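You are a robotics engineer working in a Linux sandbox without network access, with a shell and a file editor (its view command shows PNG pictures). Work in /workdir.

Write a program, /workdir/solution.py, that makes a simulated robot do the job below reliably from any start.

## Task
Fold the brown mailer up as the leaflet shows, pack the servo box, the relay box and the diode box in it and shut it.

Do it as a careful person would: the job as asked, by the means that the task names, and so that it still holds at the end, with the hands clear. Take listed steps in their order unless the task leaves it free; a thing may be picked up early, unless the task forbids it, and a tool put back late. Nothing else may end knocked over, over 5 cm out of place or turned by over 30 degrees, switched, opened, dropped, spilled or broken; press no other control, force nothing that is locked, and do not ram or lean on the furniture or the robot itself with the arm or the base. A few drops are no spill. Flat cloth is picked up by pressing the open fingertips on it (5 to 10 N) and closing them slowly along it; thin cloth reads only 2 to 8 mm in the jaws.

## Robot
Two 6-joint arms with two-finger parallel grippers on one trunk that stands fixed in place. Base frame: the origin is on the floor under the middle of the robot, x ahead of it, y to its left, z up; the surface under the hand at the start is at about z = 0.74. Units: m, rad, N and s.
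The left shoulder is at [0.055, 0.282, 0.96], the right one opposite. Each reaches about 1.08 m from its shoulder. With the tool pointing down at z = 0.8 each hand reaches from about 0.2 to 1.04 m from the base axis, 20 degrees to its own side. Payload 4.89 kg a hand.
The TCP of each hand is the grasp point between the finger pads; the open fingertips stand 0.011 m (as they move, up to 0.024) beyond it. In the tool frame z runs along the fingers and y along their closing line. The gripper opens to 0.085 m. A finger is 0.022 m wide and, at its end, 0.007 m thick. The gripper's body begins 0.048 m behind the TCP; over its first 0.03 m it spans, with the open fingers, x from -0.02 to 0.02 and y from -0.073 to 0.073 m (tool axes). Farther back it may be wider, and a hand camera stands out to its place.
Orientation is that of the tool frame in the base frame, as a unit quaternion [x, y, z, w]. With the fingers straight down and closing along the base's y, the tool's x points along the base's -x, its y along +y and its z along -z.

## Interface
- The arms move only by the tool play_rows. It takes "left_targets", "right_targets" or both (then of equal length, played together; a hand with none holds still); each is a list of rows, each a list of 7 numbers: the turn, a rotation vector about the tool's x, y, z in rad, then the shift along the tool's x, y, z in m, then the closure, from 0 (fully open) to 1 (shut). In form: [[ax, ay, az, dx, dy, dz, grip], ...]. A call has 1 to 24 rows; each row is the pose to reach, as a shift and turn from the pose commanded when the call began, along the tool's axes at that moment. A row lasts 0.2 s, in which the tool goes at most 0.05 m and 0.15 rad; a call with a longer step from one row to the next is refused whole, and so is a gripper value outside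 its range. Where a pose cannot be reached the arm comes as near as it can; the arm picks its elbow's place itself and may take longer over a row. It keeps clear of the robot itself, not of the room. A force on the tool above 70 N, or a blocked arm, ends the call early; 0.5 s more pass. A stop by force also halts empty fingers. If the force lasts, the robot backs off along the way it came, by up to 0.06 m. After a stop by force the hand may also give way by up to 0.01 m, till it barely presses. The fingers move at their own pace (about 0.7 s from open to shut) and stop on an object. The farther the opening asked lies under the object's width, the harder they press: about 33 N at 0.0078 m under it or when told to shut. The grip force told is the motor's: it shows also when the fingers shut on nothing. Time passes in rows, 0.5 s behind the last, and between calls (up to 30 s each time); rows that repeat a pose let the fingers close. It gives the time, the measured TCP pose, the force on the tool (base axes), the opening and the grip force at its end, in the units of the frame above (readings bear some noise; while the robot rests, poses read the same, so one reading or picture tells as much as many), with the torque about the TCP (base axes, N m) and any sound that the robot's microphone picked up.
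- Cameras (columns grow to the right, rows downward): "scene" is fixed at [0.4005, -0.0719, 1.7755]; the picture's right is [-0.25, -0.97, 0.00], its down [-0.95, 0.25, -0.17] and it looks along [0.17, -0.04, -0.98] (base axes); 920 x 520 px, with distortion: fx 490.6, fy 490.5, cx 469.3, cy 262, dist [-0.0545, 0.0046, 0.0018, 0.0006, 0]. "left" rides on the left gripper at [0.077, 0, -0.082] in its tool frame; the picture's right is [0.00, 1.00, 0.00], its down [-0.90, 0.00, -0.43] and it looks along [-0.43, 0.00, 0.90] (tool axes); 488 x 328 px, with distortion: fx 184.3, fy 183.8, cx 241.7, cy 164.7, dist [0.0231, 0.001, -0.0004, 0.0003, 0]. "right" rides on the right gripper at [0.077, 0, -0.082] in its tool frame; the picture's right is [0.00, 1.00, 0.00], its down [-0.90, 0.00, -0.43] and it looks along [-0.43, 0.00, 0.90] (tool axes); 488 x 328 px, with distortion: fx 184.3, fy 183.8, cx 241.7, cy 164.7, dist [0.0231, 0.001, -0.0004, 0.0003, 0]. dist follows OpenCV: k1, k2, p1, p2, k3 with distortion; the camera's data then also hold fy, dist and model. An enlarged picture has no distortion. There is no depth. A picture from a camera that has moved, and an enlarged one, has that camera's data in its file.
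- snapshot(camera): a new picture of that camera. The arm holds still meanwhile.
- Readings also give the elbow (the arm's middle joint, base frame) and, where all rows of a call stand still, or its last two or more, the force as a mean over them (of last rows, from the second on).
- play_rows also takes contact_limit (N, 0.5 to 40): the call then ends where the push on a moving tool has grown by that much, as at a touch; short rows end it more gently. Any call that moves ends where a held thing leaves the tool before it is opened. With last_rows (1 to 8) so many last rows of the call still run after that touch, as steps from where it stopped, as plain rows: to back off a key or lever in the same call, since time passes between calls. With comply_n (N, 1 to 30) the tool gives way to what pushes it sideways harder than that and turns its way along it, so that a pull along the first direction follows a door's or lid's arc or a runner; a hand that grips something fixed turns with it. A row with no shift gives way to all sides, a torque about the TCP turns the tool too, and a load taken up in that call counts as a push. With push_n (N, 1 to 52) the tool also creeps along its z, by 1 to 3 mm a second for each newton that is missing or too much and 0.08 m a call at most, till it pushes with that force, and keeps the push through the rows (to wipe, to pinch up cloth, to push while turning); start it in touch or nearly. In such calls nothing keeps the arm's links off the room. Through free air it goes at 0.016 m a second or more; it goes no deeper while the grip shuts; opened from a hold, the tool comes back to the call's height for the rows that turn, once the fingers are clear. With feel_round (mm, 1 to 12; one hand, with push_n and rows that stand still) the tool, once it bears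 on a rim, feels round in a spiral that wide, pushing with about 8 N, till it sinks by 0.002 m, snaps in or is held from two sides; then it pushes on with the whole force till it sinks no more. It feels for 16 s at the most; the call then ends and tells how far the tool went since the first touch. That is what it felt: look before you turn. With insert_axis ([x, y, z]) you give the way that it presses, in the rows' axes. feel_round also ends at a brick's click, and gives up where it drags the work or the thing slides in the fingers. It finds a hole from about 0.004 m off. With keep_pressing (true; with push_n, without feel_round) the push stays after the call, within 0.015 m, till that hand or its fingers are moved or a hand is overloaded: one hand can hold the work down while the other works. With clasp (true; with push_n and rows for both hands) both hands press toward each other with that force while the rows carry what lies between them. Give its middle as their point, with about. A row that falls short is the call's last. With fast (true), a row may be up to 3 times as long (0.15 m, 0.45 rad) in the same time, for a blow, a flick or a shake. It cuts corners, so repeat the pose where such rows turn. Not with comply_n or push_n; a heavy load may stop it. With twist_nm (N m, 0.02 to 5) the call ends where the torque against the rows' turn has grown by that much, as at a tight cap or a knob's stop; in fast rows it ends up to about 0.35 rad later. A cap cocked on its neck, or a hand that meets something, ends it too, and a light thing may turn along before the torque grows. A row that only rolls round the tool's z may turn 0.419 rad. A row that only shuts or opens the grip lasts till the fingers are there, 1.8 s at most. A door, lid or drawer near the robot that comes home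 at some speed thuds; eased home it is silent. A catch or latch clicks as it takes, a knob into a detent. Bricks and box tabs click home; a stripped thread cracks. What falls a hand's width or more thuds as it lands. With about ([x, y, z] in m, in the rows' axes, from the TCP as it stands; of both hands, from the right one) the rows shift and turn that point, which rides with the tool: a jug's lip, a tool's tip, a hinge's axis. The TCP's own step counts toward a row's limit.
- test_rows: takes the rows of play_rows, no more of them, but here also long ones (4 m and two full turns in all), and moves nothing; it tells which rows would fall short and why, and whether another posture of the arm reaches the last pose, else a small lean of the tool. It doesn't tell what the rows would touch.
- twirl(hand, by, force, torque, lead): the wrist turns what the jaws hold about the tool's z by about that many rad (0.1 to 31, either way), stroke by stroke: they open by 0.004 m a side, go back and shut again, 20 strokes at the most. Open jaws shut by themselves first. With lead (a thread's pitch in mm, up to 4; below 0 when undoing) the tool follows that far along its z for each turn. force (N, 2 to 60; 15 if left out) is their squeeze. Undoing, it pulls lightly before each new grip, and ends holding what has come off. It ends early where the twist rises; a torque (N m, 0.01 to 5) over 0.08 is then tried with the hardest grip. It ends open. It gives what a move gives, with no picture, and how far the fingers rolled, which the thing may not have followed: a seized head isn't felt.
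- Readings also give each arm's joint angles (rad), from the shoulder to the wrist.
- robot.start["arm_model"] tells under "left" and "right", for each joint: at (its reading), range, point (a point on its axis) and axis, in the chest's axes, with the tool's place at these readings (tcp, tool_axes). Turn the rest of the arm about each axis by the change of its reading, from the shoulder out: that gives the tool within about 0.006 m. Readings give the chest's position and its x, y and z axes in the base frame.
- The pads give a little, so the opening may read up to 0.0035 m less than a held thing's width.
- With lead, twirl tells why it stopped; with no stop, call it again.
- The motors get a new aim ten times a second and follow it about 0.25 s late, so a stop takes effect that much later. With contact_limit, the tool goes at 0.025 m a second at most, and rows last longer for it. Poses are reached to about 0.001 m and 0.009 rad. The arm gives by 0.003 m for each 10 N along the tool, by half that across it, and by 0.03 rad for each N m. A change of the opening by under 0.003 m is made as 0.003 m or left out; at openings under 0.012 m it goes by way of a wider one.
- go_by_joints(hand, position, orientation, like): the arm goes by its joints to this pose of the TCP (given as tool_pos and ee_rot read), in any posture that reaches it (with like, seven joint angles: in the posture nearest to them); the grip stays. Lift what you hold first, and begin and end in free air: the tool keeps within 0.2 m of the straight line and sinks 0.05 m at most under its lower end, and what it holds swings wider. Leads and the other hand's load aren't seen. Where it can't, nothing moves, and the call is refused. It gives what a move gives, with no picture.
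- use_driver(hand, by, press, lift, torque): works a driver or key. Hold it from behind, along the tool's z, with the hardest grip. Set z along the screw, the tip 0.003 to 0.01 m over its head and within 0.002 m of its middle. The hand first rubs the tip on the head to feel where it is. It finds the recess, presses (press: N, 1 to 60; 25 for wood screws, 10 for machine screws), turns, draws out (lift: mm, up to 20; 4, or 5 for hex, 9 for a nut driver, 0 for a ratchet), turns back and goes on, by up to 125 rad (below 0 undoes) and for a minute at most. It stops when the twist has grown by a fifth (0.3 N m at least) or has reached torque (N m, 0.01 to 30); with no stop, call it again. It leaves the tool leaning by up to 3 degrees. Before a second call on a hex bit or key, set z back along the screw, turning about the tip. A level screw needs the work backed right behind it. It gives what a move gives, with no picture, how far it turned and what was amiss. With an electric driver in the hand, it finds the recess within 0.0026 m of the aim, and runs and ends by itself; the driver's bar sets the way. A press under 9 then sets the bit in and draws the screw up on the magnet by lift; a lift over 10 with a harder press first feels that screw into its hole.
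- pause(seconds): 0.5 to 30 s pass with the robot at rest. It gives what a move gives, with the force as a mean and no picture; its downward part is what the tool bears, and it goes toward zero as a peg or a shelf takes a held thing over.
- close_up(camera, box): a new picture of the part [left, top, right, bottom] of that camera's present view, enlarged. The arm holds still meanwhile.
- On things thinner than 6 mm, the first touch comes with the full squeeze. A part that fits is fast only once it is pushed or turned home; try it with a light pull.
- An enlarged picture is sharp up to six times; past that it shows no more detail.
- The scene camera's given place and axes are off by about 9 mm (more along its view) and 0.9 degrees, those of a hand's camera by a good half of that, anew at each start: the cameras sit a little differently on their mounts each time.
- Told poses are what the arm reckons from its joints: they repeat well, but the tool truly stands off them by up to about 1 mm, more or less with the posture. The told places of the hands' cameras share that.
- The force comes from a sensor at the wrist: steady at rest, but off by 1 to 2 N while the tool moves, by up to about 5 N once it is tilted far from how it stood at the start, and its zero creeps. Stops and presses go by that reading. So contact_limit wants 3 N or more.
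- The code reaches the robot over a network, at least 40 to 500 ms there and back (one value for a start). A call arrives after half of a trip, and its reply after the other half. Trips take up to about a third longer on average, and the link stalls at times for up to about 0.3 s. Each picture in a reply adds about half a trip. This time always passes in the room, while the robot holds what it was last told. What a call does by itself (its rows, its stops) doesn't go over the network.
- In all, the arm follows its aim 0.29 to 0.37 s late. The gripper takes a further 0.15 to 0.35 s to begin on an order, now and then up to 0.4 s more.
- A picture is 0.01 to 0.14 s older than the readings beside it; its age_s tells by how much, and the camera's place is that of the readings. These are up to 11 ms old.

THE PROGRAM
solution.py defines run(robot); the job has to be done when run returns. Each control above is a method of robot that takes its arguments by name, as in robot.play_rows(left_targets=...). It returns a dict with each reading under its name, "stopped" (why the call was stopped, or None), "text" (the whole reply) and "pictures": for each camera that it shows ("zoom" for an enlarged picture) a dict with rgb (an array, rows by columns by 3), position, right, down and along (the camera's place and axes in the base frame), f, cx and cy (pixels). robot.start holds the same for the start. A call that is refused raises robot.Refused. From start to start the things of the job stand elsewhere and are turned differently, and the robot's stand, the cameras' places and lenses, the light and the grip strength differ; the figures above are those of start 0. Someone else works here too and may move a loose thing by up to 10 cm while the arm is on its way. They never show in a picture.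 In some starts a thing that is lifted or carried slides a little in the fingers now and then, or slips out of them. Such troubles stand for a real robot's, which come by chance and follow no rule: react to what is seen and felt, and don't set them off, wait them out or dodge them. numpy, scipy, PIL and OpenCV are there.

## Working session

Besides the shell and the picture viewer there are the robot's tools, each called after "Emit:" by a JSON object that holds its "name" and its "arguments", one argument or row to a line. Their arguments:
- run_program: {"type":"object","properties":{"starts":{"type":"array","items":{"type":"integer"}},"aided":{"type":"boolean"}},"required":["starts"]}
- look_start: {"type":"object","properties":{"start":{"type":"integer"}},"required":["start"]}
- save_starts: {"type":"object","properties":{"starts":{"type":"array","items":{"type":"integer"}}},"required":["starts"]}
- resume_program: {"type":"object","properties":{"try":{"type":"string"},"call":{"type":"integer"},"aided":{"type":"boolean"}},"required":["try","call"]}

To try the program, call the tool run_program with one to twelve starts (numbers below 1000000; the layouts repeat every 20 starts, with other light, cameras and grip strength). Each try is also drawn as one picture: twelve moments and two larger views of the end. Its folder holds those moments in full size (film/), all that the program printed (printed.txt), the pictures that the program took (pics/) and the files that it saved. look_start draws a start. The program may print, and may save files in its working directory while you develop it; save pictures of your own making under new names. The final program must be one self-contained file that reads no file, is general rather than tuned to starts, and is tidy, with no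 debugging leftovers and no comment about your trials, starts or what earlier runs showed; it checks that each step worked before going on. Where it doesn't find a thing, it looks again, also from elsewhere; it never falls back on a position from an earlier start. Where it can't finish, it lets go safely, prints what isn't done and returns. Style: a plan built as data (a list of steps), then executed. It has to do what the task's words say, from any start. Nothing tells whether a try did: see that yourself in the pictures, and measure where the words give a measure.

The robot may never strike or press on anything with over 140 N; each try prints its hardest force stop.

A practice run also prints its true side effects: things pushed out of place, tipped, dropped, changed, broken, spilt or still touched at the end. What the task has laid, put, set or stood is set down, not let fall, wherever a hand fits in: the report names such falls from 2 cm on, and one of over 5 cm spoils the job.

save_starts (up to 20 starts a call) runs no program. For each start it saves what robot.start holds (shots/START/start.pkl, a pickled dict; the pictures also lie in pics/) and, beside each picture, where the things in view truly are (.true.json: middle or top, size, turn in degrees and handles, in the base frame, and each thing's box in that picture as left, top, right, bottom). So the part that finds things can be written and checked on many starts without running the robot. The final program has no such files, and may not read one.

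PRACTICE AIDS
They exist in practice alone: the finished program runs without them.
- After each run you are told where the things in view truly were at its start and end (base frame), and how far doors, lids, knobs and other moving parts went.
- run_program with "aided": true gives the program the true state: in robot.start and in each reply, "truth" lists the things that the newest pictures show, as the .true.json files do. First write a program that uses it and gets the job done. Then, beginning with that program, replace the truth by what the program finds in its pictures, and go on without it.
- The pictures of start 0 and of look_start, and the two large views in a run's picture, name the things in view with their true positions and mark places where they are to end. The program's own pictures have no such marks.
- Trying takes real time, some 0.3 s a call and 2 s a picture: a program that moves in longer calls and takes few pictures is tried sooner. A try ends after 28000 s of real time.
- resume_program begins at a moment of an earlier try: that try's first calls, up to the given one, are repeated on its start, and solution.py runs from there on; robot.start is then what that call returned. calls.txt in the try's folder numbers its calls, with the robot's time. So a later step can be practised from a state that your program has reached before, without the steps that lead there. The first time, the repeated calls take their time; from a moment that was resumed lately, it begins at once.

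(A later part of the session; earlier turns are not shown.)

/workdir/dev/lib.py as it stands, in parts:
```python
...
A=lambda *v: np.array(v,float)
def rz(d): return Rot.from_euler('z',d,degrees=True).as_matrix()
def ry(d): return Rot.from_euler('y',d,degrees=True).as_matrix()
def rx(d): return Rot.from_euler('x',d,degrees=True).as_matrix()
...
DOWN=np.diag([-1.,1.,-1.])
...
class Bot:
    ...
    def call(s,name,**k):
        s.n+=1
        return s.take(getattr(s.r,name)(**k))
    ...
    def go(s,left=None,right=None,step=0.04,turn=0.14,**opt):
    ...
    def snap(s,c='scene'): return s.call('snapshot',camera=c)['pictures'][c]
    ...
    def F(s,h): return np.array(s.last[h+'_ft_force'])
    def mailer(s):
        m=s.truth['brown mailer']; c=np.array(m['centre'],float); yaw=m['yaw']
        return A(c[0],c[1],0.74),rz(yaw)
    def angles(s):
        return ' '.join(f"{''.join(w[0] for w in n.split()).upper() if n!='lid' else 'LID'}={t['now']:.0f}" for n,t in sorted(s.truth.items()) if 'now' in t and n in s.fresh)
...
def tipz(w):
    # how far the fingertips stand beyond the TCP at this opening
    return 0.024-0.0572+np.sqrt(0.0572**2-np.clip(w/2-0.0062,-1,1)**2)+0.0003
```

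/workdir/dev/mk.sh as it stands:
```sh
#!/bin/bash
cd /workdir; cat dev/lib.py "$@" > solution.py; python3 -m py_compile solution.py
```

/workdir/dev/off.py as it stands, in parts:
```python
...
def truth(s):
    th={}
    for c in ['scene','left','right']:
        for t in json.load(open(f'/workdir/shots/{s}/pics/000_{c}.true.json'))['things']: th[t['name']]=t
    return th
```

```bash
cd /workdir; cat > dev/e2.py <<'E'
def run(robot):
    b=Bot(robot); c,M=b.mailer(); b.verbose=False
    W=lambda x,y,z: c+M@A(x,y,z)/1000
    TIP=0.024
    RL=M@ry(-35)@rz(90)@DOWN     # leaning to the mailer's left
    tip=W(-20,20,3); pL=tip-RL[:,2]*TIP
    g,tilt=0,6
    RR=M@rx(tilt)@rz(180)@DOWN
    ydir=RR[:,1]*np.sign(RR[:,1]@M[:,1]); w=0.085*(1-g)
    lead=RR[:,2]*tipz(w)+ydir*(0.006 if g==1 else -w/2)   # leading corner from the TCP
    P=lambda y,z: W(50,y,z)-lead
    b.go(left=[(pL+A(0,0,.1),RL,1),(pL+A(0,0,.008),RL,1)],right=[(P(-118,60),RR,g),(P(-118,5),RR,g)])
    try:
        r=b.go(left=[b.cmd['left']]*3,push_n=20,keep_pressing=True,insert_axis=list(map(float,RL.T@A(0,0,-1)))); print('L',b.meas['left'][0]-pL,b.F('left')); 
    except robot.Refused as e:
        print('refused',e)
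        r=b.go(left=[(pL-A(0,0,.01),)],contact_limit=8,step=.002)
        r=b.go(left=[b.cmd['left']]*3,push_n=20,keep_pressing=True); print('L',b.meas['left'][0]-pL,b.F('left')); 
    rep=lambda tag: print(tag,b.last['t'],(M.T@(b.meas['right'][0]+lead-c))*1000,M.T@b.F('right'),M.T@b.F('left'))
    b.go(right=[(P(-118,-6),)],contact_limit=3,step=.001); rep('touch')
    z=(b.meas['right'][0]+lead-c)[2]*1000
    b.go(right=[(P(-104,z),)],contact_limit=5,step=.001); rep('edge')
    y=(M.T@(b.meas['right'][0]+lead-c))[1]*1000-0
    y+=1
    b.go(right=[(P(y,z),)]*2); rep('push')
    for h in (3,8,16):
        b.go(right=[(P(y+h*h/115,z+h),)]*2); rep(h)
    b.snap('left'); print(b.angles())
E
dev/mk.sh dev/e2.py
```

```text
(no output)
```

Emit:
{"name": "run_program", "arguments": {
  "starts": [3],
  "aided": true
}}

```text
start 3: the program ran to its end; ended at 14 s after 9 calls; force stops 0; side effects: mailer is still touched; picture: runs/007_start3/film.png
truly, at the start (base frame, m): brown mailer middle [0.519, -0.023, 0.741], turned -105.0 degrees; servo box middle [0.54, 0.261, 0.75], turned 112.0 degrees; brown mailer inside top [0.523, -0.024, 0.743], turned -105.0 degrees; relay box middle [0.566, -0.235, 0.75], turned -51.0 degrees; diode box middle [0.762, -0.288, 0.752], turned -53.0 degrees; brown mailer left inner wall middle [0.566, 0.152, 0.741], turned to 0.0 degrees (shut 90.0, open 0.0); brown mailer left wall top middle [0.558, 0.122, 0.741], turned to 0.0 degrees (shut 90.0, open 0.0); brown mailer left back ear middle [0.626, 0.061, 0.741], turned to 0.0 degrees (shut 90.0, open 0.0); brown mailer left outer wall middle [0.55, 0.09, 0.741], turned to -0.0 degrees (shut 90.0, open 0.0); brown mailer left lid wing middle [0.704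, 0.029, 0.741], turned to 0.0 degrees (shut 90.0, open 0.0); brown mailer left front ear middle [0.469, 0.103, 0.741], turned to -0.0 degrees (shut 90.0, open 0.0); brown mailer right inner wall middle [0.472, -0.198, 0.741], turned to 0.0 degrees (shut 90.0, open 0.0); brown mailer right wall top middle [0.48, -0.168, 0.741], turned to 0.0 degrees (shut 90.0, open 0.0); brown mailer right back ear middle [0.569, -0.149, 0.741], turned to 0.0 degrees (shut 90.0, open 0.0); brown mailer right outer wall middle [0.488, -0.136, 0.741], turned to -0.0 degrees (shut 90.0, open 0.0); brown mailer back wall middle [0.599, -0.045, 0.741], turned to -0.0 degrees (shut 90.0, open 0.0)
truly, at the end (base frame, m): brown mailer middle [0.519, -0.023, 0.741], turned -105.0 degrees; brown mailer inside top [0.523, -0.024, 0.743], turned -105.0 degrees; relay box middle [0.566, -0.235, 0.75], turned -51.0 degrees; diode box middle [0.762, -0.288, 0.752], turned -53.0 degrees; brown mailer front wall middle [0.439, -0.001, 0.741], turned to 0.0 degrees (shut 90.0, open 0.0); brown mailer right front ear middle [0.412, -0.107, 0.742], turned to -0.0 degrees (shut 90.0, open 0.0); brown mailer back wall middle [0.6, -0.045, 0.741], turned to 0.0 degrees (shut 90.0, open 0.0); brown mailer left outer wall middle [0.55, 0.09, 0.741], turned to 0.0 degrees (shut 90.0, open 0.0); brown mailer right outer wall middle [0.488, -0.137, 0.741], turned to 0.0 degrees (shut 90.0, open 0.0); brown mailer left wall top middle [0.558, 0.122, 0.742], turned to -0.0 degrees (shut 90.0, open 0.0); brown mailer right wall top middle [0.48, -0.168, 0.742], turned to -0.0 degrees (shut 90.0, open 0.0); brown mailer left front ear middle [0.469, 0.103, 0.742], turned to 0.0 degrees (shut 90.0, open 0.0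); brown mailer lid middle [0.678, -0.066, 0.742], turned to -0.0 degrees (shut 90.0, open 0.0); brown mailer left inner wall middle [0.567, 0.152, 0.742], turned to -0.0 degrees (shut 90.0, open 0.0); brown mailer right inner wall middle [0.472, -0.198, 0.742], turned to -0.0 degrees (shut 90.0, open 0.0); brown mailer right back ear middle [0.57, -0.149, 0.742], turned to 0.0 degrees (shut 90.0, open 0.0)
truly, parts that move: brown mailer left inner wall turns from 90 (shut) to 0 (open) degrees: 0 at the start, 0 to 0 on the way, -0 at the end; brown mailer left wall top turns from 90 (shut) to 0 (open) degrees: 0 at the start, 0 to 0 on the way, -0 at the end; brown mailer left back ear turns from 90 (shut) to 0 (open) degrees: 0 at the start, 0 to 0 on the way, 0 at the end; brown mailer left outer wall turns from 90 (shut) to 0 (open) degrees: -0 at the start, -0 to -0 on the way, 0 at the end; brown mailer left lid wing turns from 90 (shut) to 0 (open) degrees: 0 at the start, 0 to 0 on the way, 0 at the end; brown mailer left front ear turns from 90 (shut) to 0 (open) degrees: -0 at the start, -0 to -0 on the way, 0 at the end; brown mailer right inner wall turns from 90 (shut) to 0 (open) degrees: 0 at the start, 0 to 0 on the way, -0 at the end; brown mailer right wall top turns from 90 (shut) to 0 (open) degrees: 0 at the start, 0 to 0 on the way, -0 at the end
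L [ 0.0004 -0.      0.001 ] [-4.3  2.7 11.7]
   STOP 3 stopped in row 7 (right hand): the force on the tool changed by as much as was asked; the commanded pose now lies on the row's line, as far along as the tool got
touch 7.0 [  49.5063 -118.821     0.2137] [-0.5417  0.476   0.5   ] [-1.2224 -6.6427 19.    ]
   STOP 4 stopped in row 5 (right hand): the force on the tool changed by as much as was asked; the commanded pose now lies on the row's line, as far along as the tool got
edge 8.7 [  49.9925 -115.999     0.2137] [-0.4123 -0.0069 -0.4   ] [-1.062  -6.0821 18.6   ]
push 9.9 [  49.644  -115.4712    0.4137] [-0.702  -0.0846 -0.2   ] [-1.0551 -6.4944 18.8   ]
3 11.1 [  49.3922 -114.9175    2.8137] [-0.2311 -0.6831 -0.1   ] [-0.9585 -6.4685 18.8   ]
8 12.3 [  49.8044 -114.9106    8.4137] [-0.3794 -0.5158 -0.4   ] [-1.0361 -6.1787 18.8   ]
16 13.6 [  49.9629 -112.7976   15.5137] [-0.0897 -0.4381  0.    ] [-1.0879 -5.9855 18.7   ]
BW=0 FW=0 LBE=0 LFE=0 LIW=-0 LOW=0 LWT=-0 LID=-0 RFE=-0 ROW=0 RWT=-0
```

```bash
cd /workdir; cat > dev/e2.py <<'E'
def run(robot):
    b=Bot(robot); c,M=A(.519,-.023,.74),rz(-105); b.verbose=False
    W=lambda x,y,z: c+M@A(x,y,z)/1000
    g,tilt=0,6
    RR=M@rx(tilt)@rz(180)@DOWN
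    ydir=RR[:,1]*np.sign(RR[:,1]@M[:,1]); w=0.085*(1-g)
    lead=RR[:,2]*tipz(w)+ydir*(0.006 if g==1 else -w/2)   # leading corner from the TCP
    P=lambda y,z: W(50,y,z)-lead
    rep=lambda tag: print(tag,b.last['t'],(M.T@(b.meas['right'][0]+lead-c))*1000,M.T@b.F('right'),M.T@b.F('left'))
    z=0.3
    for y in (-112,-110.5,-109):
        b.go(right=[(P(y,z),)]*2,step=.004); rep(y)
    for h in (3,8,16):
        b.go(right=[(P(y+h*h/115,z+h),)]*2); rep(h)
    b.snap('left'); print(b.angles())
E
dev/mk.sh dev/e2.py
```

```text
(no output)
```

Emit:
{"name": "resume_program", "arguments": {
  "try": "007_start3",
  "call": 3,
  "aided": true
}}

```text
start 3: the program ran to its end; ended at 15 s after 7 calls; force stops 0; side effects: mailer is still touched; picture: runs/008_start3/film.png
truly, at the start (base frame, m): brown mailer middle [0.519, -0.023, 0.741], turned -105.0 degrees; servo box middle [0.54, 0.261, 0.75], turned 112.0 degrees; brown mailer inside top [0.523, -0.024, 0.743], turned -105.0 degrees; relay box middle [0.566, -0.235, 0.75], turned -51.0 degrees; diode box middle [0.762, -0.288, 0.752], turned -53.0 degrees; brown mailer left inner wall middle [0.566, 0.152, 0.741], turned to 0.0 degrees (shut 90.0, open 0.0); brown mailer left wall top middle [0.558, 0.122, 0.741], turned to 0.0 degrees (shut 90.0, open 0.0); brown mailer left back ear middle [0.626, 0.061, 0.741], turned to 0.0 degrees (shut 90.0, open 0.0); brown mailer left outer wall middle [0.55, 0.09, 0.741], turned to -0.0 degrees (shut 90.0, open 0.0); brown mailer left lid wing middle [0.704, 0.029, 0.741], turned to 0.0 degrees (shut 90.0, open 0.0); brown mailer left front ear middle [0.469, 0.103, 0.741], turned to -0.0 degrees (shut 90.0, open 0.0); brown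 mailer right inner wall middle [0.472, -0.198, 0.741], turned to 0.0 degrees (shut 90.0, open 0.0); brown mailer right wall top middle [0.48, -0.168, 0.741], turned to 0.0 degrees (shut 90.0, open 0.0); brown mailer right back ear middle [0.569, -0.149, 0.741], turned to 0.0 degrees (shut 90.0, open 0.0); brown mailer right outer wall middle [0.488, -0.136, 0.741], turned to -0.0 degrees (shut 90.0, open 0.0); brown mailer back wall middle [0.599, -0.045, 0.741], turned to -0.0 degrees (shut 90.0, open 0.0)
truly, at the end (base frame, m): brown mailer middle [0.52, -0.023, 0.741], turned -105.0 degrees; brown mailer inside top [0.524, -0.024, 0.743], turned -105.0 degrees; relay box middle [0.566, -0.235, 0.75], turned -51.0 degrees; diode box middle [0.762, -0.288, 0.752], turned -53.0 degrees; brown mailer front wall middle [0.44, -0.002, 0.741], turned to 0.0 degrees (shut 90.0, open 0.0); brown mailer right front ear middle [0.413, -0.107, 0.742], turned to -0.0 degrees (shut 90.0, open 0.0); brown mailer back wall middle [0.601, -0.045, 0.741], turned to 0.0 degrees (shut 90.0, open 0.0); brown mailer left outer wall middle [0.55, 0.09, 0.742], turned to 0.0 degrees (shut 90.0, open 0.0); brown mailer right outer wall middle [0.49, -0.137, 0.742], turned to 0.0 degrees (shut 90.0, open 0.0); brown mailer left wall top middle [0.558, 0.122, 0.742], turned to -0.0 degrees (shut 90.0, open 0.0); brown mailer right wall top middle [0.482, -0.168, 0.742], turned to -0.0 degrees (shut 90.0, open 0.0); brown mailer left front ear middle [0.469, 0.103, 0.741], turned to 0.0 degrees (shut 90.0, open 0.0); brown mailer lid middle [0.679, -0.065, 0.742], turned to -0.0 degrees (shut 90.0, open 0.0); brown mailer right inner wall middle [0.474, -0.199, 0.742], turned to -0.0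 degrees (shut 90.0, open 0.0); brown mailer left inner wall middle [0.567, 0.152, 0.742], turned to -0.0 degrees (shut 90.0, open 0.0); brown mailer right back ear middle [0.571, -0.149, 0.742], turned to 0.0 degrees (shut 90.0, open 0.0)
truly, parts that move: brown mailer left inner wall turns from 90 (shut) to 0 (open) degrees: 0 at the start, 0 to 0 on the way, -0 at the end; brown mailer left wall top turns from 90 (shut) to 0 (open) degrees: 0 at the start, 0 to 0 on the way, -0 at the end; brown mailer left back ear turns from 90 (shut) to 0 (open) degrees: 0 at the start, 0 to 0 on the way, 0 at the end; brown mailer left outer wall turns from 90 (shut) to 0 (open) degrees: -0 at the start, -0 to -0 on the way, 0 at the end; brown mailer left lid wing turns from 90 (shut) to 0 (open) degrees: 0 at the start, 0 to 0 on the way, 0 at the end; brown mailer left front ear turns from 90 (shut) to 0 (open) degrees: -0 at the start, -0 to -0 on the way, 0 at the end; brown mailer right inner wall turns from 90 (shut) to 0 (open) degrees: 0 at the start, 0 to 0 on the way, -0 at the end; brown mailer right wall top turns from 90 (shut) to 0 (open) degrees: 0 at the start, 0 to 0 on the way, -0 at the end
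-112 8.5 [  50.6511 -111.8885    0.6137] [-0.2759 -0.9022 -0.2   ] [-1.2483 -6.5461 18.8   ]
-110.5 9.7 [  50.7079 -110.9415    0.6137] [ 0.0952 -4.2191  0.1   ] [-1.0879 -5.9855 18.8   ]
-109 10.9 [  51.0615 -110.3291    0.5137] [ 0.1729 -4.5089  0.1   ] [-0.9862 -4.8195 18.5   ]
3 12.1 [  50.8165 -110.1877    2.4137] [ 1.6805 -4.7261 -0.6   ] [-1.0898 -4.4331 18.5   ]
8 13.3 [  51.2149 -109.3563    7.7137] [ 0.404  -3.8258 -1.8   ] [-1.7728 -4.202  20.7   ]
16 14.5 [  50.6765 -106.1877   16.0137] [-0.495  -0.8573  0.3   ] [-1.8436 -4.3245 20.7   ]
BW=0 FW=0 LBE=0 LFE=0 LOW=0 LWT=-0 LID=-0 RFE=-0 RIW=-0 ROW=0 RWT=-0
```

```bash
cd /workdir; cat > dev/e2.py <<'E'
def run(robot):
    b=Bot(robot); c,M=b.mailer(); b.verbose=False
    W=lambda x,y,z: c+M@A(x,y,z)/1000
    TIP=0.024
    RL=M@rx(-20)@ry(-35)@rz(90)@DOWN
    tip=W(22,35,3); pL=tip-RL[:,2]*TIP
    g=1; X=25
    def pose(phi,rad,tilt,off=-1.0):
        RR=M@rx(tilt)@rz(180)@DOWN
        ydir=RR[:,1]*np.sign(RR[:,1]@M[:,1])
        lead=RR[:,2]*TIP+ydir*0.006
        a=np.radians(phi)
        return (W(X,-54-rad*np.cos(a)-off*-np.sin(a)*-1,1.3+rad*np.sin(a)+off*np.cos(a))-lead,RR,g)
    p0=pose(0,64,0)
    b.go(left=[(pL+A(0,0,.1),RL,1),(pL+A(0,0,.008),RL,1)],right=[(p0[0]+A(0,0,.08),p0[1],g),(p0[0]+A(0,0,.005),p0[1],g),p0])
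    r=b.go(left=[b.cmd['left']]*6,push_n=25,keep_pressing=True,insert_axis=list(map(float,RL.T@A(0,0,-1)))); print('L',b.meas['left'][0]-pL,b.F('left')); 
    rep=lambda tag: print(tag,b.last['t'],(M.T@(b.meas['right'][0]-b.cmd['right'][0]))*1000,M.T@b.F('right'),M.T@b.F('left'))
    rep('rest')
    b.go(right=[pose(0,55,0)]*2,step=.004); rep('push')
    for phi in (5,12,20,30,40):
        b.go(right=[pose(phi,55,0)]*2,step=.004); rep(phi)
    b.snap('left'); print(b.angles())
E
dev/mk.sh dev/e2.py
```

```text
(no output)
```

Emit:
{"name": "run_program", "arguments": {
  "starts": [3],
  "aided": true
}}

```text
start 3: the program ran to its end; ended at 15 s after 9 calls; force stops 0; side effects: mailer is still touched; picture: runs/009_start3/film.png
truly, at the start (base frame, m): brown mailer middle [0.519, -0.023, 0.741], turned -105.0 degrees; servo box middle [0.54, 0.261, 0.75], turned 112.0 degrees; brown mailer inside top [0.523, -0.024, 0.743], turned -105.0 degrees; relay box middle [0.566, -0.235, 0.75], turned -51.0 degrees; diode box middle [0.762, -0.288, 0.752], turned -53.0 degrees; brown mailer left inner wall middle [0.566, 0.152, 0.741], turned to 0.0 degrees (shut 90.0, open 0.0); brown mailer left wall top middle [0.558, 0.122, 0.741], turned to 0.0 degrees (shut 90.0, open 0.0); brown mailer left back ear middle [0.626, 0.061, 0.741], turned to 0.0 degrees (shut 90.0, open 0.0); brown mailer left outer wall middle [0.55, 0.09, 0.741], turned to -0.0 degrees (shut 90.0, open 0.0); brown mailer left lid wing middle [0.704, 0.029, 0.741], turned to 0.0 degrees (shut 90.0, open 0.0); brown mailer left front ear middle [0.469, 0.103, 0.741], turned to -0.0 degrees (shut 90.0, open 0.0); brown mailer right inner wall middle [0.472, -0.198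, 0.741], turned to 0.0 degrees (shut 90.0, open 0.0); brown mailer right wall top middle [0.48, -0.168, 0.741], turned to 0.0 degrees (shut 90.0, open 0.0); brown mailer right back ear middle [0.569, -0.149, 0.741], turned to 0.0 degrees (shut 90.0, open 0.0); brown mailer right outer wall middle [0.488, -0.136, 0.741], turned to -0.0 degrees (shut 90.0, open 0.0); brown mailer back wall middle [0.599, -0.045, 0.741], turned to -0.0 degrees (shut 90.0, open 0.0)
truly, at the end (base frame, m): brown mailer middle [0.521, -0.024, 0.743], turned -105.0 degrees; servo box middle [0.54, 0.261, 0.75], turned 112.0 degrees; brown mailer inside top [0.525, -0.025, 0.745], turned -105.0 degrees; relay box middle [0.566, -0.235, 0.75], turned -51.0 degrees; diode box middle [0.762, -0.288, 0.752], turned -53.0 degrees; brown mailer back wall middle [0.602, -0.045, 0.741], turned to 2.2 degrees (shut 90.0, open 0.0); brown mailer front wall middle [0.446, -0.004, 0.761], turned to 30.9 degrees (shut 90.0, open 0.0); brown mailer right front ear middle [0.419, -0.109, 0.76], turned to 0.0 degrees (shut 90.0, open 0.0); brown mailer right back ear middle [0.572, -0.15, 0.741], turned to 0.1 degrees (shut 90.0, open 0.0); brown mailer right outer wall middle [0.491, -0.137, 0.744], turned to 1.0 degrees (shut 90.0, open 0.0); brown mailer lid middle [0.68, -0.066, 0.742], turned to -0.0 degrees (shut 90.0, open 0.0); brown mailer left back ear middle [0.628, 0.06, 0.742], turned to 0.0 degrees (shut 90.0, open 0.0); brown mailer left outer wall middle [0.552, 0.09, 0.744], turned to 0.8 degrees (shut 90.0, open 0.0); brown mailer left front ear middle [0.475, 0.101, 0.761], turned to -0.0 degrees (shut 90.0, open 0.0); brown mailer right wall top middle [0.483, -0.169, 0.744], turned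 to -0.0 degrees (shut 90.0, open 0.0); brown mailer right lid wing middle [0.656, -0.161, 0.742], turned to 0.0 degrees (shut 90.0, open 0.0)
truly, parts that move: brown mailer left inner wall turns from 90 (shut) to 0 (open) degrees: 0 at the start, 0 to 0 on the way, 0 at the end; brown mailer left wall top turns from 90 (shut) to 0 (open) degrees: 0 at the start, 0 to 0 on the way, 0 at the end; brown mailer left back ear turns from 90 (shut) to 0 (open) degrees: 0 at the start, 0 to 0 on the way, 0 at the end; brown mailer left outer wall turns from 90 (shut) to 0 (open) degrees: -0 at the start, -0 to 0.8 on the way, 0.8 at the end; brown mailer left lid wing turns from 90 (shut) to 0 (open) degrees: 0 at the start, 0 to 0 on the way, 0 at the end; brown mailer left front ear turns from 90 (shut) to 0 (open) degrees: -0 at the start, -0 to -0 on the way, -0 at the end; brown mailer right inner wall turns from 90 (shut) to 0 (open) degrees: 0 at the start, 0 to 0 on the way, 0 at the end; brown mailer right wall top turns from 90 (shut) to 0 (open) degrees: 0 at the start, 0 to 0 on the way, -0 at the end
L [ 0.0006 -0.      0.0037] [-8.7  5.1 25.3]
rest 5.6 [-0.418  -0.5828  0.1   ] [-0.6831  0.2311  0.4   ] [-2.6745 -9.7235 25.3   ]
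push 7.2 [-0.2789 -1.988  -0.2   ] [-0.6137 -3.8914 -0.6   ] [-2.4055 -8.4091 24.7   ]
5 8.7 [-0.241  -1.6531 -0.6974] [-1.4711 -3.3965 -2.1   ] [-2.0589 -7.3845 24.3   ]
12 10.1 [-0.01   -2.0834 -0.557 ] [-0.3429 -4.1295 -2.    ] [-1.8985 -6.8239 24.8   ]
20 11.5 [-0.0188 -2.3678 -0.8714] [ 0.3559 -6.7375 -1.6   ] [-1.4364 -5.4577 24.9   ]
30 13.2 [ 0.1398 -4.4645 -1.134 ] [ -0.1682 -10.1908  -0.3   ] [-1.5279 -4.3434 25.    ]
40 14.8 [ 0.1185 -3.0721 -0.2873] [ 0.3975 -9.211   0.2   ] [-1.3694 -2.2304 23.1   ]
BW=2 FW=31 LBE=0 LFE=-0 LOW=1 LID=-0 RBE=0 RFE=0 RLW=0 ROW=1 RWT=-0
```

```bash
cd /workdir; cat > dev/e2.py <<'E'
def run(robot):
    b=Bot(robot); c,M=A(.521,-.024,.74),rz(-105); b.verbose=False
    W=lambda x,y,z: c+M@A(x,y,z)/1000
    TIP=0.024
    g=1; X=25
    def pose(phi,rad,tilt,off=-1.3):
        RR=M@rx(tilt)@rz(180)@DOWN
        ydir=RR[:,1]*np.sign(RR[:,1]@M[:,1])
        lead=RR[:,2]*TIP+ydir*0.006
        a=np.radians(phi)
        return (W(X,-54-rad*np.cos(a)+off*np.sin(a),1.3+rad*np.sin(a)+off*np.cos(a))-lead,RR,g)
    rep=lambda tag: print(tag,b.last['t'],(M.T@(b.meas['right'][0]-b.cmd['right'][0]))*1000,M.T@b.F('right'),M.T@b.F('left'))
    def show(tag): b.snap('left'); print(tag,b.last['t'],b.angles(),b.truth['brown mailer'])
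    b.go(right=[pose(40,66,0)]); rep('off'); show('off')
    b.go(right=[pose(20,70,20),pose(5,68,45),pose(4,50,50)]); rep('under'); show('under')
    for top in (60,90):
        b.go(right=[pose(p,48,max(50-p/3,30)) for p in range(10,top+1,10)]+[pose(top,48,max(50-top/3,30))]); rep(top); show(top)
        b.go(right=[pose(p,48,max(50-p/3,30)) for p in range(top-10,9,-10)]); rep('back'); show('back')
E
dev/mk.sh dev/e2.py
```

```text
(no output)
```

Emit:
{"name": "resume_program", "arguments": {
  "try": "009_start3",
  "call": 9,
  "aided": true
}}

```text
start 3: the program ran to its end; ended at 29 s after 12 calls; force stops 0; side effects: mailer is still touched; mailer front is still touched; picture: runs/010_start3/film.png
truly, at the start (base frame, m): brown mailer middle [0.519, -0.023, 0.741], turned -105.0 degrees; servo box middle [0.54, 0.261, 0.75], turned 112.0 degrees; brown mailer inside top [0.523, -0.024, 0.743], turned -105.0 degrees; relay box middle [0.566, -0.235, 0.75], turned -51.0 degrees; diode box middle [0.762, -0.288, 0.752], turned -53.0 degrees; brown mailer left inner wall middle [0.566, 0.152, 0.741], turned to 0.0 degrees (shut 90.0, open 0.0); brown mailer left wall top middle [0.558, 0.122, 0.741], turned to 0.0 degrees (shut 90.0, open 0.0); brown mailer left back ear middle [0.626, 0.061, 0.741], turned to 0.0 degrees (shut 90.0, open 0.0); brown mailer left outer wall middle [0.55, 0.09, 0.741], turned to -0.0 degrees (shut 90.0, open 0.0); brown mailer left lid wing middle [0.704, 0.029, 0.741], turned to 0.0 degrees (shut 90.0, open 0.0); brown mailer left front ear middle [0.469, 0.103, 0.741], turned to -0.0 degrees (shut 90.0, open 0.0); brown mailer right inner wall middle [0.472, -0.198, 0.741], turned to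 0.0 degrees (shut 90.0, open 0.0); brown mailer right wall top middle [0.48, -0.168, 0.741], turned to 0.0 degrees (shut 90.0, open 0.0); brown mailer right back ear middle [0.569, -0.149, 0.741], turned to 0.0 degrees (shut 90.0, open 0.0); brown mailer right outer wall middle [0.488, -0.136, 0.741], turned to -0.0 degrees (shut 90.0, open 0.0); brown mailer back wall middle [0.599, -0.045, 0.741], turned to -0.0 degrees (shut 90.0, open 0.0)
truly, at the end (base frame, m): brown mailer middle [0.525, -0.024, 0.741], turned -105.0 degrees; servo box middle [0.54, 0.261, 0.75], turned 112.0 degrees; brown mailer inside top [0.529, -0.025, 0.743], turned -105.0 degrees; relay box middle [0.566, -0.235, 0.75], turned -51.0 degrees; diode box middle [0.762, -0.288, 0.752], turned -53.0 degrees; brown mailer back wall middle [0.605, -0.045, 0.742], turned to 0.1 degrees (shut 90.0, open 0.0); brown mailer front wall middle [0.446, -0.004, 0.75], turned to 16.5 degrees (shut 90.0, open 0.0); brown mailer right front ear middle [0.42, -0.109, 0.749], turned to 0.0 degrees (shut 90.0, open 0.0); brown mailer right back ear middle [0.576, -0.15, 0.742], turned to 0.2 degrees (shut 90.0, open 0.0); brown mailer right outer wall middle [0.495, -0.138, 0.742], turned to 0.6 degrees (shut 90.0, open 0.0); brown mailer left back ear middle [0.631, 0.06, 0.742], turned to 0.1 degrees (shut 90.0, open 0.0); brown mailer lid middle [0.684, -0.066, 0.742], turned to -0.2 degrees (shut 90.0, open 0.0); brown mailer left outer wall middle [0.555, 0.089, 0.742], turned to 0.5 degrees (shut 90.0, open 0.0); brown mailer left front ear middle [0.474, 0.101, 0.749], turned to -0.0 degrees (shut 90.0, open 0.0); brown mailer right wall top middle [0.487, -0.169, 0.742], turned to -0.0 degrees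 (shut 90.0, open 0.0); brown mailer right lid wing middle [0.66, -0.161, 0.742], turned to 0.0 degrees (shut 90.0, open 0.0)
truly, parts that move: brown mailer left inner wall turns from 90 (shut) to 0 (open) degrees: 0 at the start, 0 to 0 on the way, 0 at the end; brown mailer left wall top turns from 90 (shut) to 0 (open) degrees: 0 at the start, 0 to 0 on the way, 0 at the end; brown mailer left back ear turns from 90 (shut) to 0 (open) degrees: 0 at the start, 0 to 0.1 on the way, 0.1 at the end; brown mailer left outer wall turns from 90 (shut) to 0 (open) degrees: -0 at the start, -0 to 0.8 on the way, 0.5 at the end; brown mailer left lid wing turns from 90 (shut) to 0 (open) degrees: 0 at the start, 0 to 0 on the way, 0 at the end; brown mailer left front ear turns from 90 (shut) to 0 (open) degrees: -0 at the start, -0 to -0 on the way, -0 at the end; brown mailer right inner wall turns from 90 (shut) to 0 (open) degrees: 0 at the start, 0 to 0 on the way, 0 at the end; brown mailer right wall top turns from 90 (shut) to 0 (open) degrees: 0 at the start, 0 to 0 on the way, -0 at the end
off 16.1 [0.4845 2.3757 0.4719] [-0.702  -0.0846 -1.2   ] [-2.1629 -1.2007 24.3   ]
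off 16.1 BW=0 FW=9 LBE=0 LFE=-0 LOW=1 LID=-0 RBE=0 RFE=0 RLW=0 ROW=1 RWT=-0 {'name': 'brown mailer', 'centre': [0.521, -0.024, 0.741], 'size': [0.176, 0.108, 0.003], 'yaw': -105.0, 'tilt': 0, 'foot_top_z': [0.74, 0.743]}
under 18.8 [-0.4004 -2.3014  4.9784] [ -1.7908 -16.1125  12.5   ] [-1.6439  1.1124 22.9   ]
under 18.8 BW=0 FW=12 LBE=0 LFE=-0 LOW=0 LID=-0 RBE=0 RFE=0 RLW=0 ROW=1 RWT=-0 {'name': 'brown mailer', 'centre': [0.522, -0.024, 0.741], 'size': [0.176, 0.108, 0.003], 'yaw': -105.0, 'tilt': 0, 'foot_top_z': [0.74, 0.743]}
60 21.3 [-0.3997 -0.5105  1.9962] [-0.3045 -9.2956  5.7   ] [-2.9773  1.0657 26.3   ]
60 21.3 BW=0 FW=57 LBE=0 LFE=-0 LOW=0 LID=-0 RBE=0 RFE=0 RLW=0 ROW=1 RWT=-0 {'name': 'brown mailer', 'centre': [0.525, -0.024, 0.741], 'size': [0.176, 0.108, 0.003], 'yaw': -105.0, 'tilt': 0, 'foot_top_z': [0.74, 0.743]}
back 23.4 [-0.173  -1.6533  2.9396] [ -0.7579 -12.6264   6.    ] [-2.7393  1.3366 26.    ]
back 23.4 BW=0 FW=14 LBE=0 LFE=-0 LOW=0 LID=-0 RBE=0 RFE=0 RLW=0 ROW=1 RWT=-0 {'name': 'brown mailer', 'centre': [0.525, -0.024, 0.741], 'size': [0.176, 0.108, 0.003], 'yaw': -105.0, 'tilt': 0, 'foot_top_z': [0.74, 0.743]}
90 26.4 [-0.514   1.2044  3.4154] [-0.3808 -4.7608  7.6   ] [-2.81    1.2141 26.1   ]
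90 26.4 BW=0 FW=86 LBE=0 LFE=-0 LOW=0 LID=-0 RBE=0 RFE=0 RLW=0 ROW=1 RWT=-0 {'name': 'brown mailer', 'centre': [0.525, -0.024, 0.741], 'size': [0.176, 0.108, 0.003], 'yaw': -105.0, 'tilt': 0, 'foot_top_z': [0.74, 0.743]}
back 29.1 [-0.0954 -1.943   3.0396] [  0.631  -15.8777   7.5   ] [-2.6496  1.7747 25.7   ]
back 29.1 BW=0 FW=16 LBE=0 LFE=-0 LOW=0 LID=-0 RBE=0 RFE=0 RLW=0 ROW=1 RWT=-0 {'name': 'brown mailer', 'centre': [0.525, -0.024, 0.741], 'size': [0.176, 0.108, 0.003], 'yaw': -105.0, 'tilt': 0, 'foot_top_z': [0.74, 0.743]}
```

```bash
cd /workdir; cat $(ls -d runs/*|tail -1)/printed.txt | cut -c1-260
```

```text
off 16.1 [0.4845 2.3757 0.4719] [-0.702  -0.0846 -1.2   ] [-2.1629 -1.2007 24.3   ]
off 16.1 BW=0 FW=9 LBE=0 LFE=-0 LOW=1 LID=-0 RBE=0 RFE=0 RLW=0 ROW=1 RWT=-0 {'name': 'brown mailer', 'centre': [0.521, -0.024, 0.741], 'size': [0.176, 0.108, 0.003], 'yaw': -105.0, 'tilt': 0, 'foot_top_z': [0.74, 0.743]}
under 18.8 [-0.4004 -2.3014  4.9784] [ -1.7908 -16.1125  12.5   ] [-1.6439  1.1124 22.9   ]
under 18.8 BW=0 FW=12 LBE=0 LFE=-0 LOW=0 LID=-0 RBE=0 RFE=0 RLW=0 ROW=1 RWT=-0 {'name': 'brown mailer', 'centre': [0.522, -0.024, 0.741], 'size': [0.176, 0.108, 0.003], 'yaw': -105.0, 'tilt': 0, 'foot_top_z': [0.74, 0.743]}
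60 21.3 [-0.3997 -0.5105  1.9962] [-0.3045 -9.2956  5.7   ] [-2.9773  1.0657 26.3   ]
60 21.3 BW=0 FW=57 LBE=0 LFE=-0 LOW=0 LID=-0 RBE=0 RFE=0 RLW=0 ROW=1 RWT=-0 {'name': 'brown mailer', 'centre': [0.525, -0.024, 0.741], 'size': [0.176, 0.108, 0.003], 'yaw': -105.0, 'tilt': 0, 'foot_top_z': [0.74, 0.743]}
back 23.4 [-0.173  -1.6533  2.9396] [ -0.7579 -12.6264   6.    ] [-2.7393  1.3366 26.    ]
back 23.4 BW=0 FW=14 LBE=0 LFE=-0 LOW=0 LID=-0 RBE=0 RFE=0 RLW=0 ROW=1 RWT=-0 {'name': 'brown mailer', 'centre': [0.525, -0.024, 0.741], 'size': [0.176, 0.108, 0.003], 'yaw': -105.0, 'tilt': 0, 'foot_top_z': [0.74, 0.743]}
90 26.4 [-0.514   1.2044  3.4154] [-0.3808 -4.7608  7.6   ] [-2.81    1.2141 26.1   ]
90 26.4 BW=0 FW=86 LBE=0 LFE=-0 LOW=0 LID=-0 RBE=0 RFE=0 RLW=0 ROW=1 RWT=-0 {'name': 'brown mailer', 'centre': [0.525, -0.024, 0.741], 'size': [0.176, 0.108, 0.003], 'yaw': -105.0, 'tilt': 0, 'foot_top_z': [0.74, 0.743]}
back 29.1 [-0.0954 -1.943   3.0396] [  0.631  -15.8777   7.5   ] [-2.6496  1.7747 25.7   ]
back 29.1 BW=0 FW=16 LBE=0 LFE=-0 LOW=0 LID=-0 RBE=0 RFE=0 RLW=0 ROW=1 RWT=-0 {'name': 'brown mailer', 'centre': [0.525, -0.024, 0.741], 'size': [0.176, 0.108, 0.003], 'yaw': -105.0, 'tilt': 0, 'foot_top_z': [0.74, 0.743]}
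```

```bash
cd /workdir; tail -8 runs/010_start3/calls.txt; cat > dev/e2.py <<'E'
def run(robot):
    b=Bot(robot); c,M=A(.525,-.024,.74),rz(-105); b.verbose=False
    W=lambda x,y,z: c+M@A(x,y,z)/1000
    TIP=0.024
    g=1; X=25
    def pose(phi,rad,tilt,off=-1.3):
        RR=M@rx(tilt)@rz(180)@DOWN
        ydir=RR[:,1]*np.sign(RR[:,1]@M[:,1])
        lead=RR[:,2]*TIP+ydir*0.006
        a=np.radians(phi)
        return (W(X,-54-rad*np.cos(a)+off*np.sin(a),1.3+rad*np.sin(a)+off*np.cos(a))-lead,RR,g)
    rep=lambda tag: print(tag,b.last['t'],(M.T@(b.meas['right'][0]-b.cmd['right'][0]))*1000,M.T@b.F('right'),M.T@b.F('left'))
    def show(tag): b.snap('left'); print(tag,b.last['t'],b.truth['front wall']['now'],b.truth['brown mailer']['centre'])
    b.go(right=[pose(88,75,30)]); rep('off'); show('off')
    b.call('pause',seconds=5); show('later')
    b.go(right=[pose(60,80,40),pose(30,75,50),pose(30,48,50)]); rep('under'); show('under')
    for top in (90,120,140):
        T=lambda p:min(50+p/8,60)
        b.go(right=[pose(p,50,T(p)) for p in range(40,top+1,10)]+[pose(top,50,T(top))]); rep(top); show(top)
        b.go(right=[pose(p,50,T(p)) for p in range(top-10,29,-10)]); rep('back'); show('back')
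    b.call('pause',seconds=10); show('later')
E
dev/mk.sh dev/e2.py
```

```text
14 21.3 s play_rows
15 21.5 s snapshot
16 23.4 s play_rows
17 23.6 s snapshot
18 26.4 s play_rows
19 26.6 s snapshot
20 29.1 s play_rows
21 29.3 s snapshot
```

Emit:
{"name": "resume_program", "arguments": {
  "try": "010_start3",
  "call": 18,
  "aided": true
}}

```text
start 3: the program ran to its end; ended at 64 s after 20 calls; force stops 0; side effects: mailer is still touched; picture: runs/011_start3/film.png
truly, at the start (base frame, m): brown mailer middle [0.519, -0.023, 0.741], turned -105.0 degrees; servo box middle [0.54, 0.261, 0.75], turned 112.0 degrees; brown mailer inside top [0.523, -0.024, 0.743], turned -105.0 degrees; relay box middle [0.566, -0.235, 0.75], turned -51.0 degrees; diode box middle [0.762, -0.288, 0.752], turned -53.0 degrees; brown mailer left inner wall middle [0.566, 0.152, 0.741], turned to 0.0 degrees (shut 90.0, open 0.0); brown mailer left wall top middle [0.558, 0.122, 0.741], turned to 0.0 degrees (shut 90.0, open 0.0); brown mailer left back ear middle [0.626, 0.061, 0.741], turned to 0.0 degrees (shut 90.0, open 0.0); brown mailer left outer wall middle [0.55, 0.09, 0.741], turned to -0.0 degrees (shut 90.0, open 0.0); brown mailer left lid wing middle [0.704, 0.029, 0.741], turned to 0.0 degrees (shut 90.0, open 0.0); brown mailer left front ear middle [0.469, 0.103, 0.741], turned to -0.0 degrees (shut 90.0, open 0.0); brown mailer right inner wall middle [0.472, -0.198, 0.741], turned to 0.0 degrees (shut 90.0, open 0.0); brown mailer right wall top middle [0.48, -0.168, 0.741], turned to 0.0 degrees (shut 90.0, open 0.0); brown mailer right back ear middle [0.569, -0.149, 0.741], turned to 0.0 degrees (shut 90.0, open 0.0); brown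 mailer right outer wall middle [0.488, -0.136, 0.741], turned to -0.0 degrees (shut 90.0, open 0.0); brown mailer back wall middle [0.599, -0.045, 0.741], turned to -0.0 degrees (shut 90.0, open 0.0)
truly, at the end (base frame, m): brown mailer middle [0.524, -0.024, 0.741], turned -105.0 degrees; servo box middle [0.54, 0.261, 0.75], turned 112.0 degrees; brown mailer inside top [0.528, -0.025, 0.743], turned -105.0 degrees; relay box middle [0.566, -0.235, 0.75], turned -51.0 degrees; diode box middle [0.762, -0.288, 0.752], turned -53.0 degrees; brown mailer back wall middle [0.605, -0.045, 0.742], turned to 0.2 degrees (shut 90.0, open 0.0); brown mailer front wall middle [0.464, -0.009, 0.769], turned to 73.4 degrees (shut 90.0, open 0.0); brown mailer right front ear middle [0.437, -0.114, 0.768], turned to -1.3 degrees (shut 90.0, open 0.0); brown mailer right back ear middle [0.576, -0.15, 0.742], turned to 0.2 degrees (shut 90.0, open 0.0); brown mailer right outer wall middle [0.495, -0.138, 0.742], turned to 0.1 degrees (shut 90.0, open 0.0); brown mailer left back ear middle [0.631, 0.06, 0.742], turned to 0.1 degrees (shut 90.0, open 0.0); brown mailer lid middle [0.684, -0.066, 0.742], turned to -0.1 degrees (shut 90.0, open 0.0); brown mailer left outer wall middle [0.554, 0.089, 0.742], turned to 0.1 degrees (shut 90.0, open 0.0); brown mailer left front ear middle [0.492, 0.097, 0.768], turned to -1.3 degrees (shut 90.0, open 0.0); brown mailer right wall top middle [0.486, -0.169, 0.742], turned to -0.0 degrees (shut 90.0, open 0.0); brown mailer right lid wing middle [0.659, -0.161, 0.742], turned to 0.0 degrees (shut 90.0, open 0.0)
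truly, parts that move: brown mailer left inner wall turns from 90 (shut) to 0 (open) degrees: 0 at the start, 0 to 0 on the way, 0 at the end; brown mailer left wall top turns from 90 (shut) to 0 (open) degrees: 0 at the start, 0 to 0 on the way, 0 at the end; brown mailer left back ear turns from 90 (shut) to 0 (open) degrees: 0 at the start, 0 to 0.1 on the way, 0.1 at the end; brown mailer left outer wall turns from 90 (shut) to 0 (open) degrees: -0 at the start, -0 to 0.8 on the way, 0.1 at the end; brown mailer left lid wing turns from 90 (shut) to 0 (open) degrees: 0 at the start, 0 to 0 on the way, 0 at the end; brown mailer left front ear turns from 90 (shut) to 0 (open) degrees: -0 at the start, -14 to -0 on the way, -1.3 at the end; brown mailer right inner wall turns from 90 (shut) to 0 (open) degrees: 0 at the start, 0 to 0 on the way, 0 at the end; brown mailer right wall top turns from 90 (shut) to 0 (open) degrees: 0 at the start, 0 to 0 on the way, -0 at the end
off 27.5 [ 1.318   1.6202 -2.2936] [ 0.0846 -0.702   0.8   ] [-3.6345  1.2002 23.7   ]
off 27.5 42.1 [0.525, -0.024, 0.741]
later 33.4 42.1 [0.525, -0.024, 0.741]
under 35.5 [ 0.5266  1.1712 -1.9048] [-0.2999 -2.358   1.3   ] [-2.6875  1.1434 24.3   ]
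under 35.5 42.1 [0.525, -0.024, 0.741]
90 38.0 [ 0.5698  1.0434 -2.2038] [ 0.6577 -5.9319  0.5   ] [-2.7323  0.9243 24.3   ]
90 38.0 89.9 [0.525, -0.024, 0.742]
back 40.3 [ 0.8321  1.2647 -1.9269] [-0.262  -1.7267  1.7   ] [-2.7582  1.0209 24.5   ]
back 40.3 45.9 [0.525, -0.024, 0.741]
120 43.4 [ 0.2642 -0.1943 -1.8551] [-0.122  -5.7267  1.9   ] [-2.7323  0.9243 24.3   ]
120 43.4 121.2 [0.525, -0.024, 0.741]
back 46.3 [ 0.5493  0.7749 -1.7269] [-0.4483 -2.1907  1.5   ] [-2.5581  0.6604 24.1   ]
back 46.3 62.1 [0.525, -0.024, 0.741]
140 49.7 [ 0.4444 -2.868   0.0609] [  0.2977 -11.9294   8.    ] [-2.6168  1.2659 24.    ]
140 49.7 141.8 [0.525, -0.024, 0.741]
back 53.0 [ 0.4527  0.749  -1.9269] [ 0.3036 -0.7469  0.6   ] [-2.9186  0.4603 24.5   ]
back 53.0 73.4 [0.525, -0.024, 0.741]
later 64.0 73.4 [0.524, -0.024, 0.741]
```

```bash
cd /workdir; tail -3 runs/011_start3/calls.txt; cat > dev/e2.py <<'E'
def run(robot):
    b=Bot(robot); c,M=A(.524,-.024,.74),rz(-105); b.verbose=False
    W=lambda x,y,z: c+M@A(x,y,z)/1000
    TIP=0.024
    g=1; X=25
    def pose(phi,rad,tilt,off=-1.3):
        RR=M@rx(tilt)@rz(180)@DOWN
        ydir=RR[:,1]*np.sign(RR[:,1]@M[:,1])
        lead=RR[:,2]*TIP+ydir*0.006*np.clip((180-phi-tilt)/10,-1,1)
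        a=np.radians(phi)
        return (W(X,-54-rad*np.cos(a)+off*np.sin(a),1.3+rad*np.sin(a)+off*np.cos(a))-lead,RR,g)
    rep=lambda tag: print(tag,b.last['t'],(M.T@(b.meas['right'][0]-b.cmd['right'][0]))*1000,M.T@b.F('right'),M.T@b.F('left'))
    def show(tag): b.snap('left'); print(tag,b.last['t'],b.truth['front wall']['now'],b.angles(),b.truth['brown mailer']['centre'])
    T=lambda p: np.interp(p,[60,100,150],[50,35,20])
    b.go(right=[pose(p,46,T(p)) for p in range(50,131,10)]); rep(130)
    for top in (145,160,170,180):
        b.go(right=[pose(top,46,T(top))]*2,step=.005); rep(top); show(top)
    b.go(right=[pose(p,46,T(p)) for p in range(170,59,-10)]); rep('back'); show('back')
    b.go(right=[pose(p,46,T(p)) for p in range(60,171,10)]+[pose(190,46,20)]*10); rep('again'); show('again')
    b.go(right=[pose(p,46,T(p)) for p in range(170,59,-10)]); rep('back'); show('back')
E
dev/mk.sh dev/e2.py
```

```text
36 53.2 s snapshot
37 64.0 s pause
38 64.2 s snapshot
```

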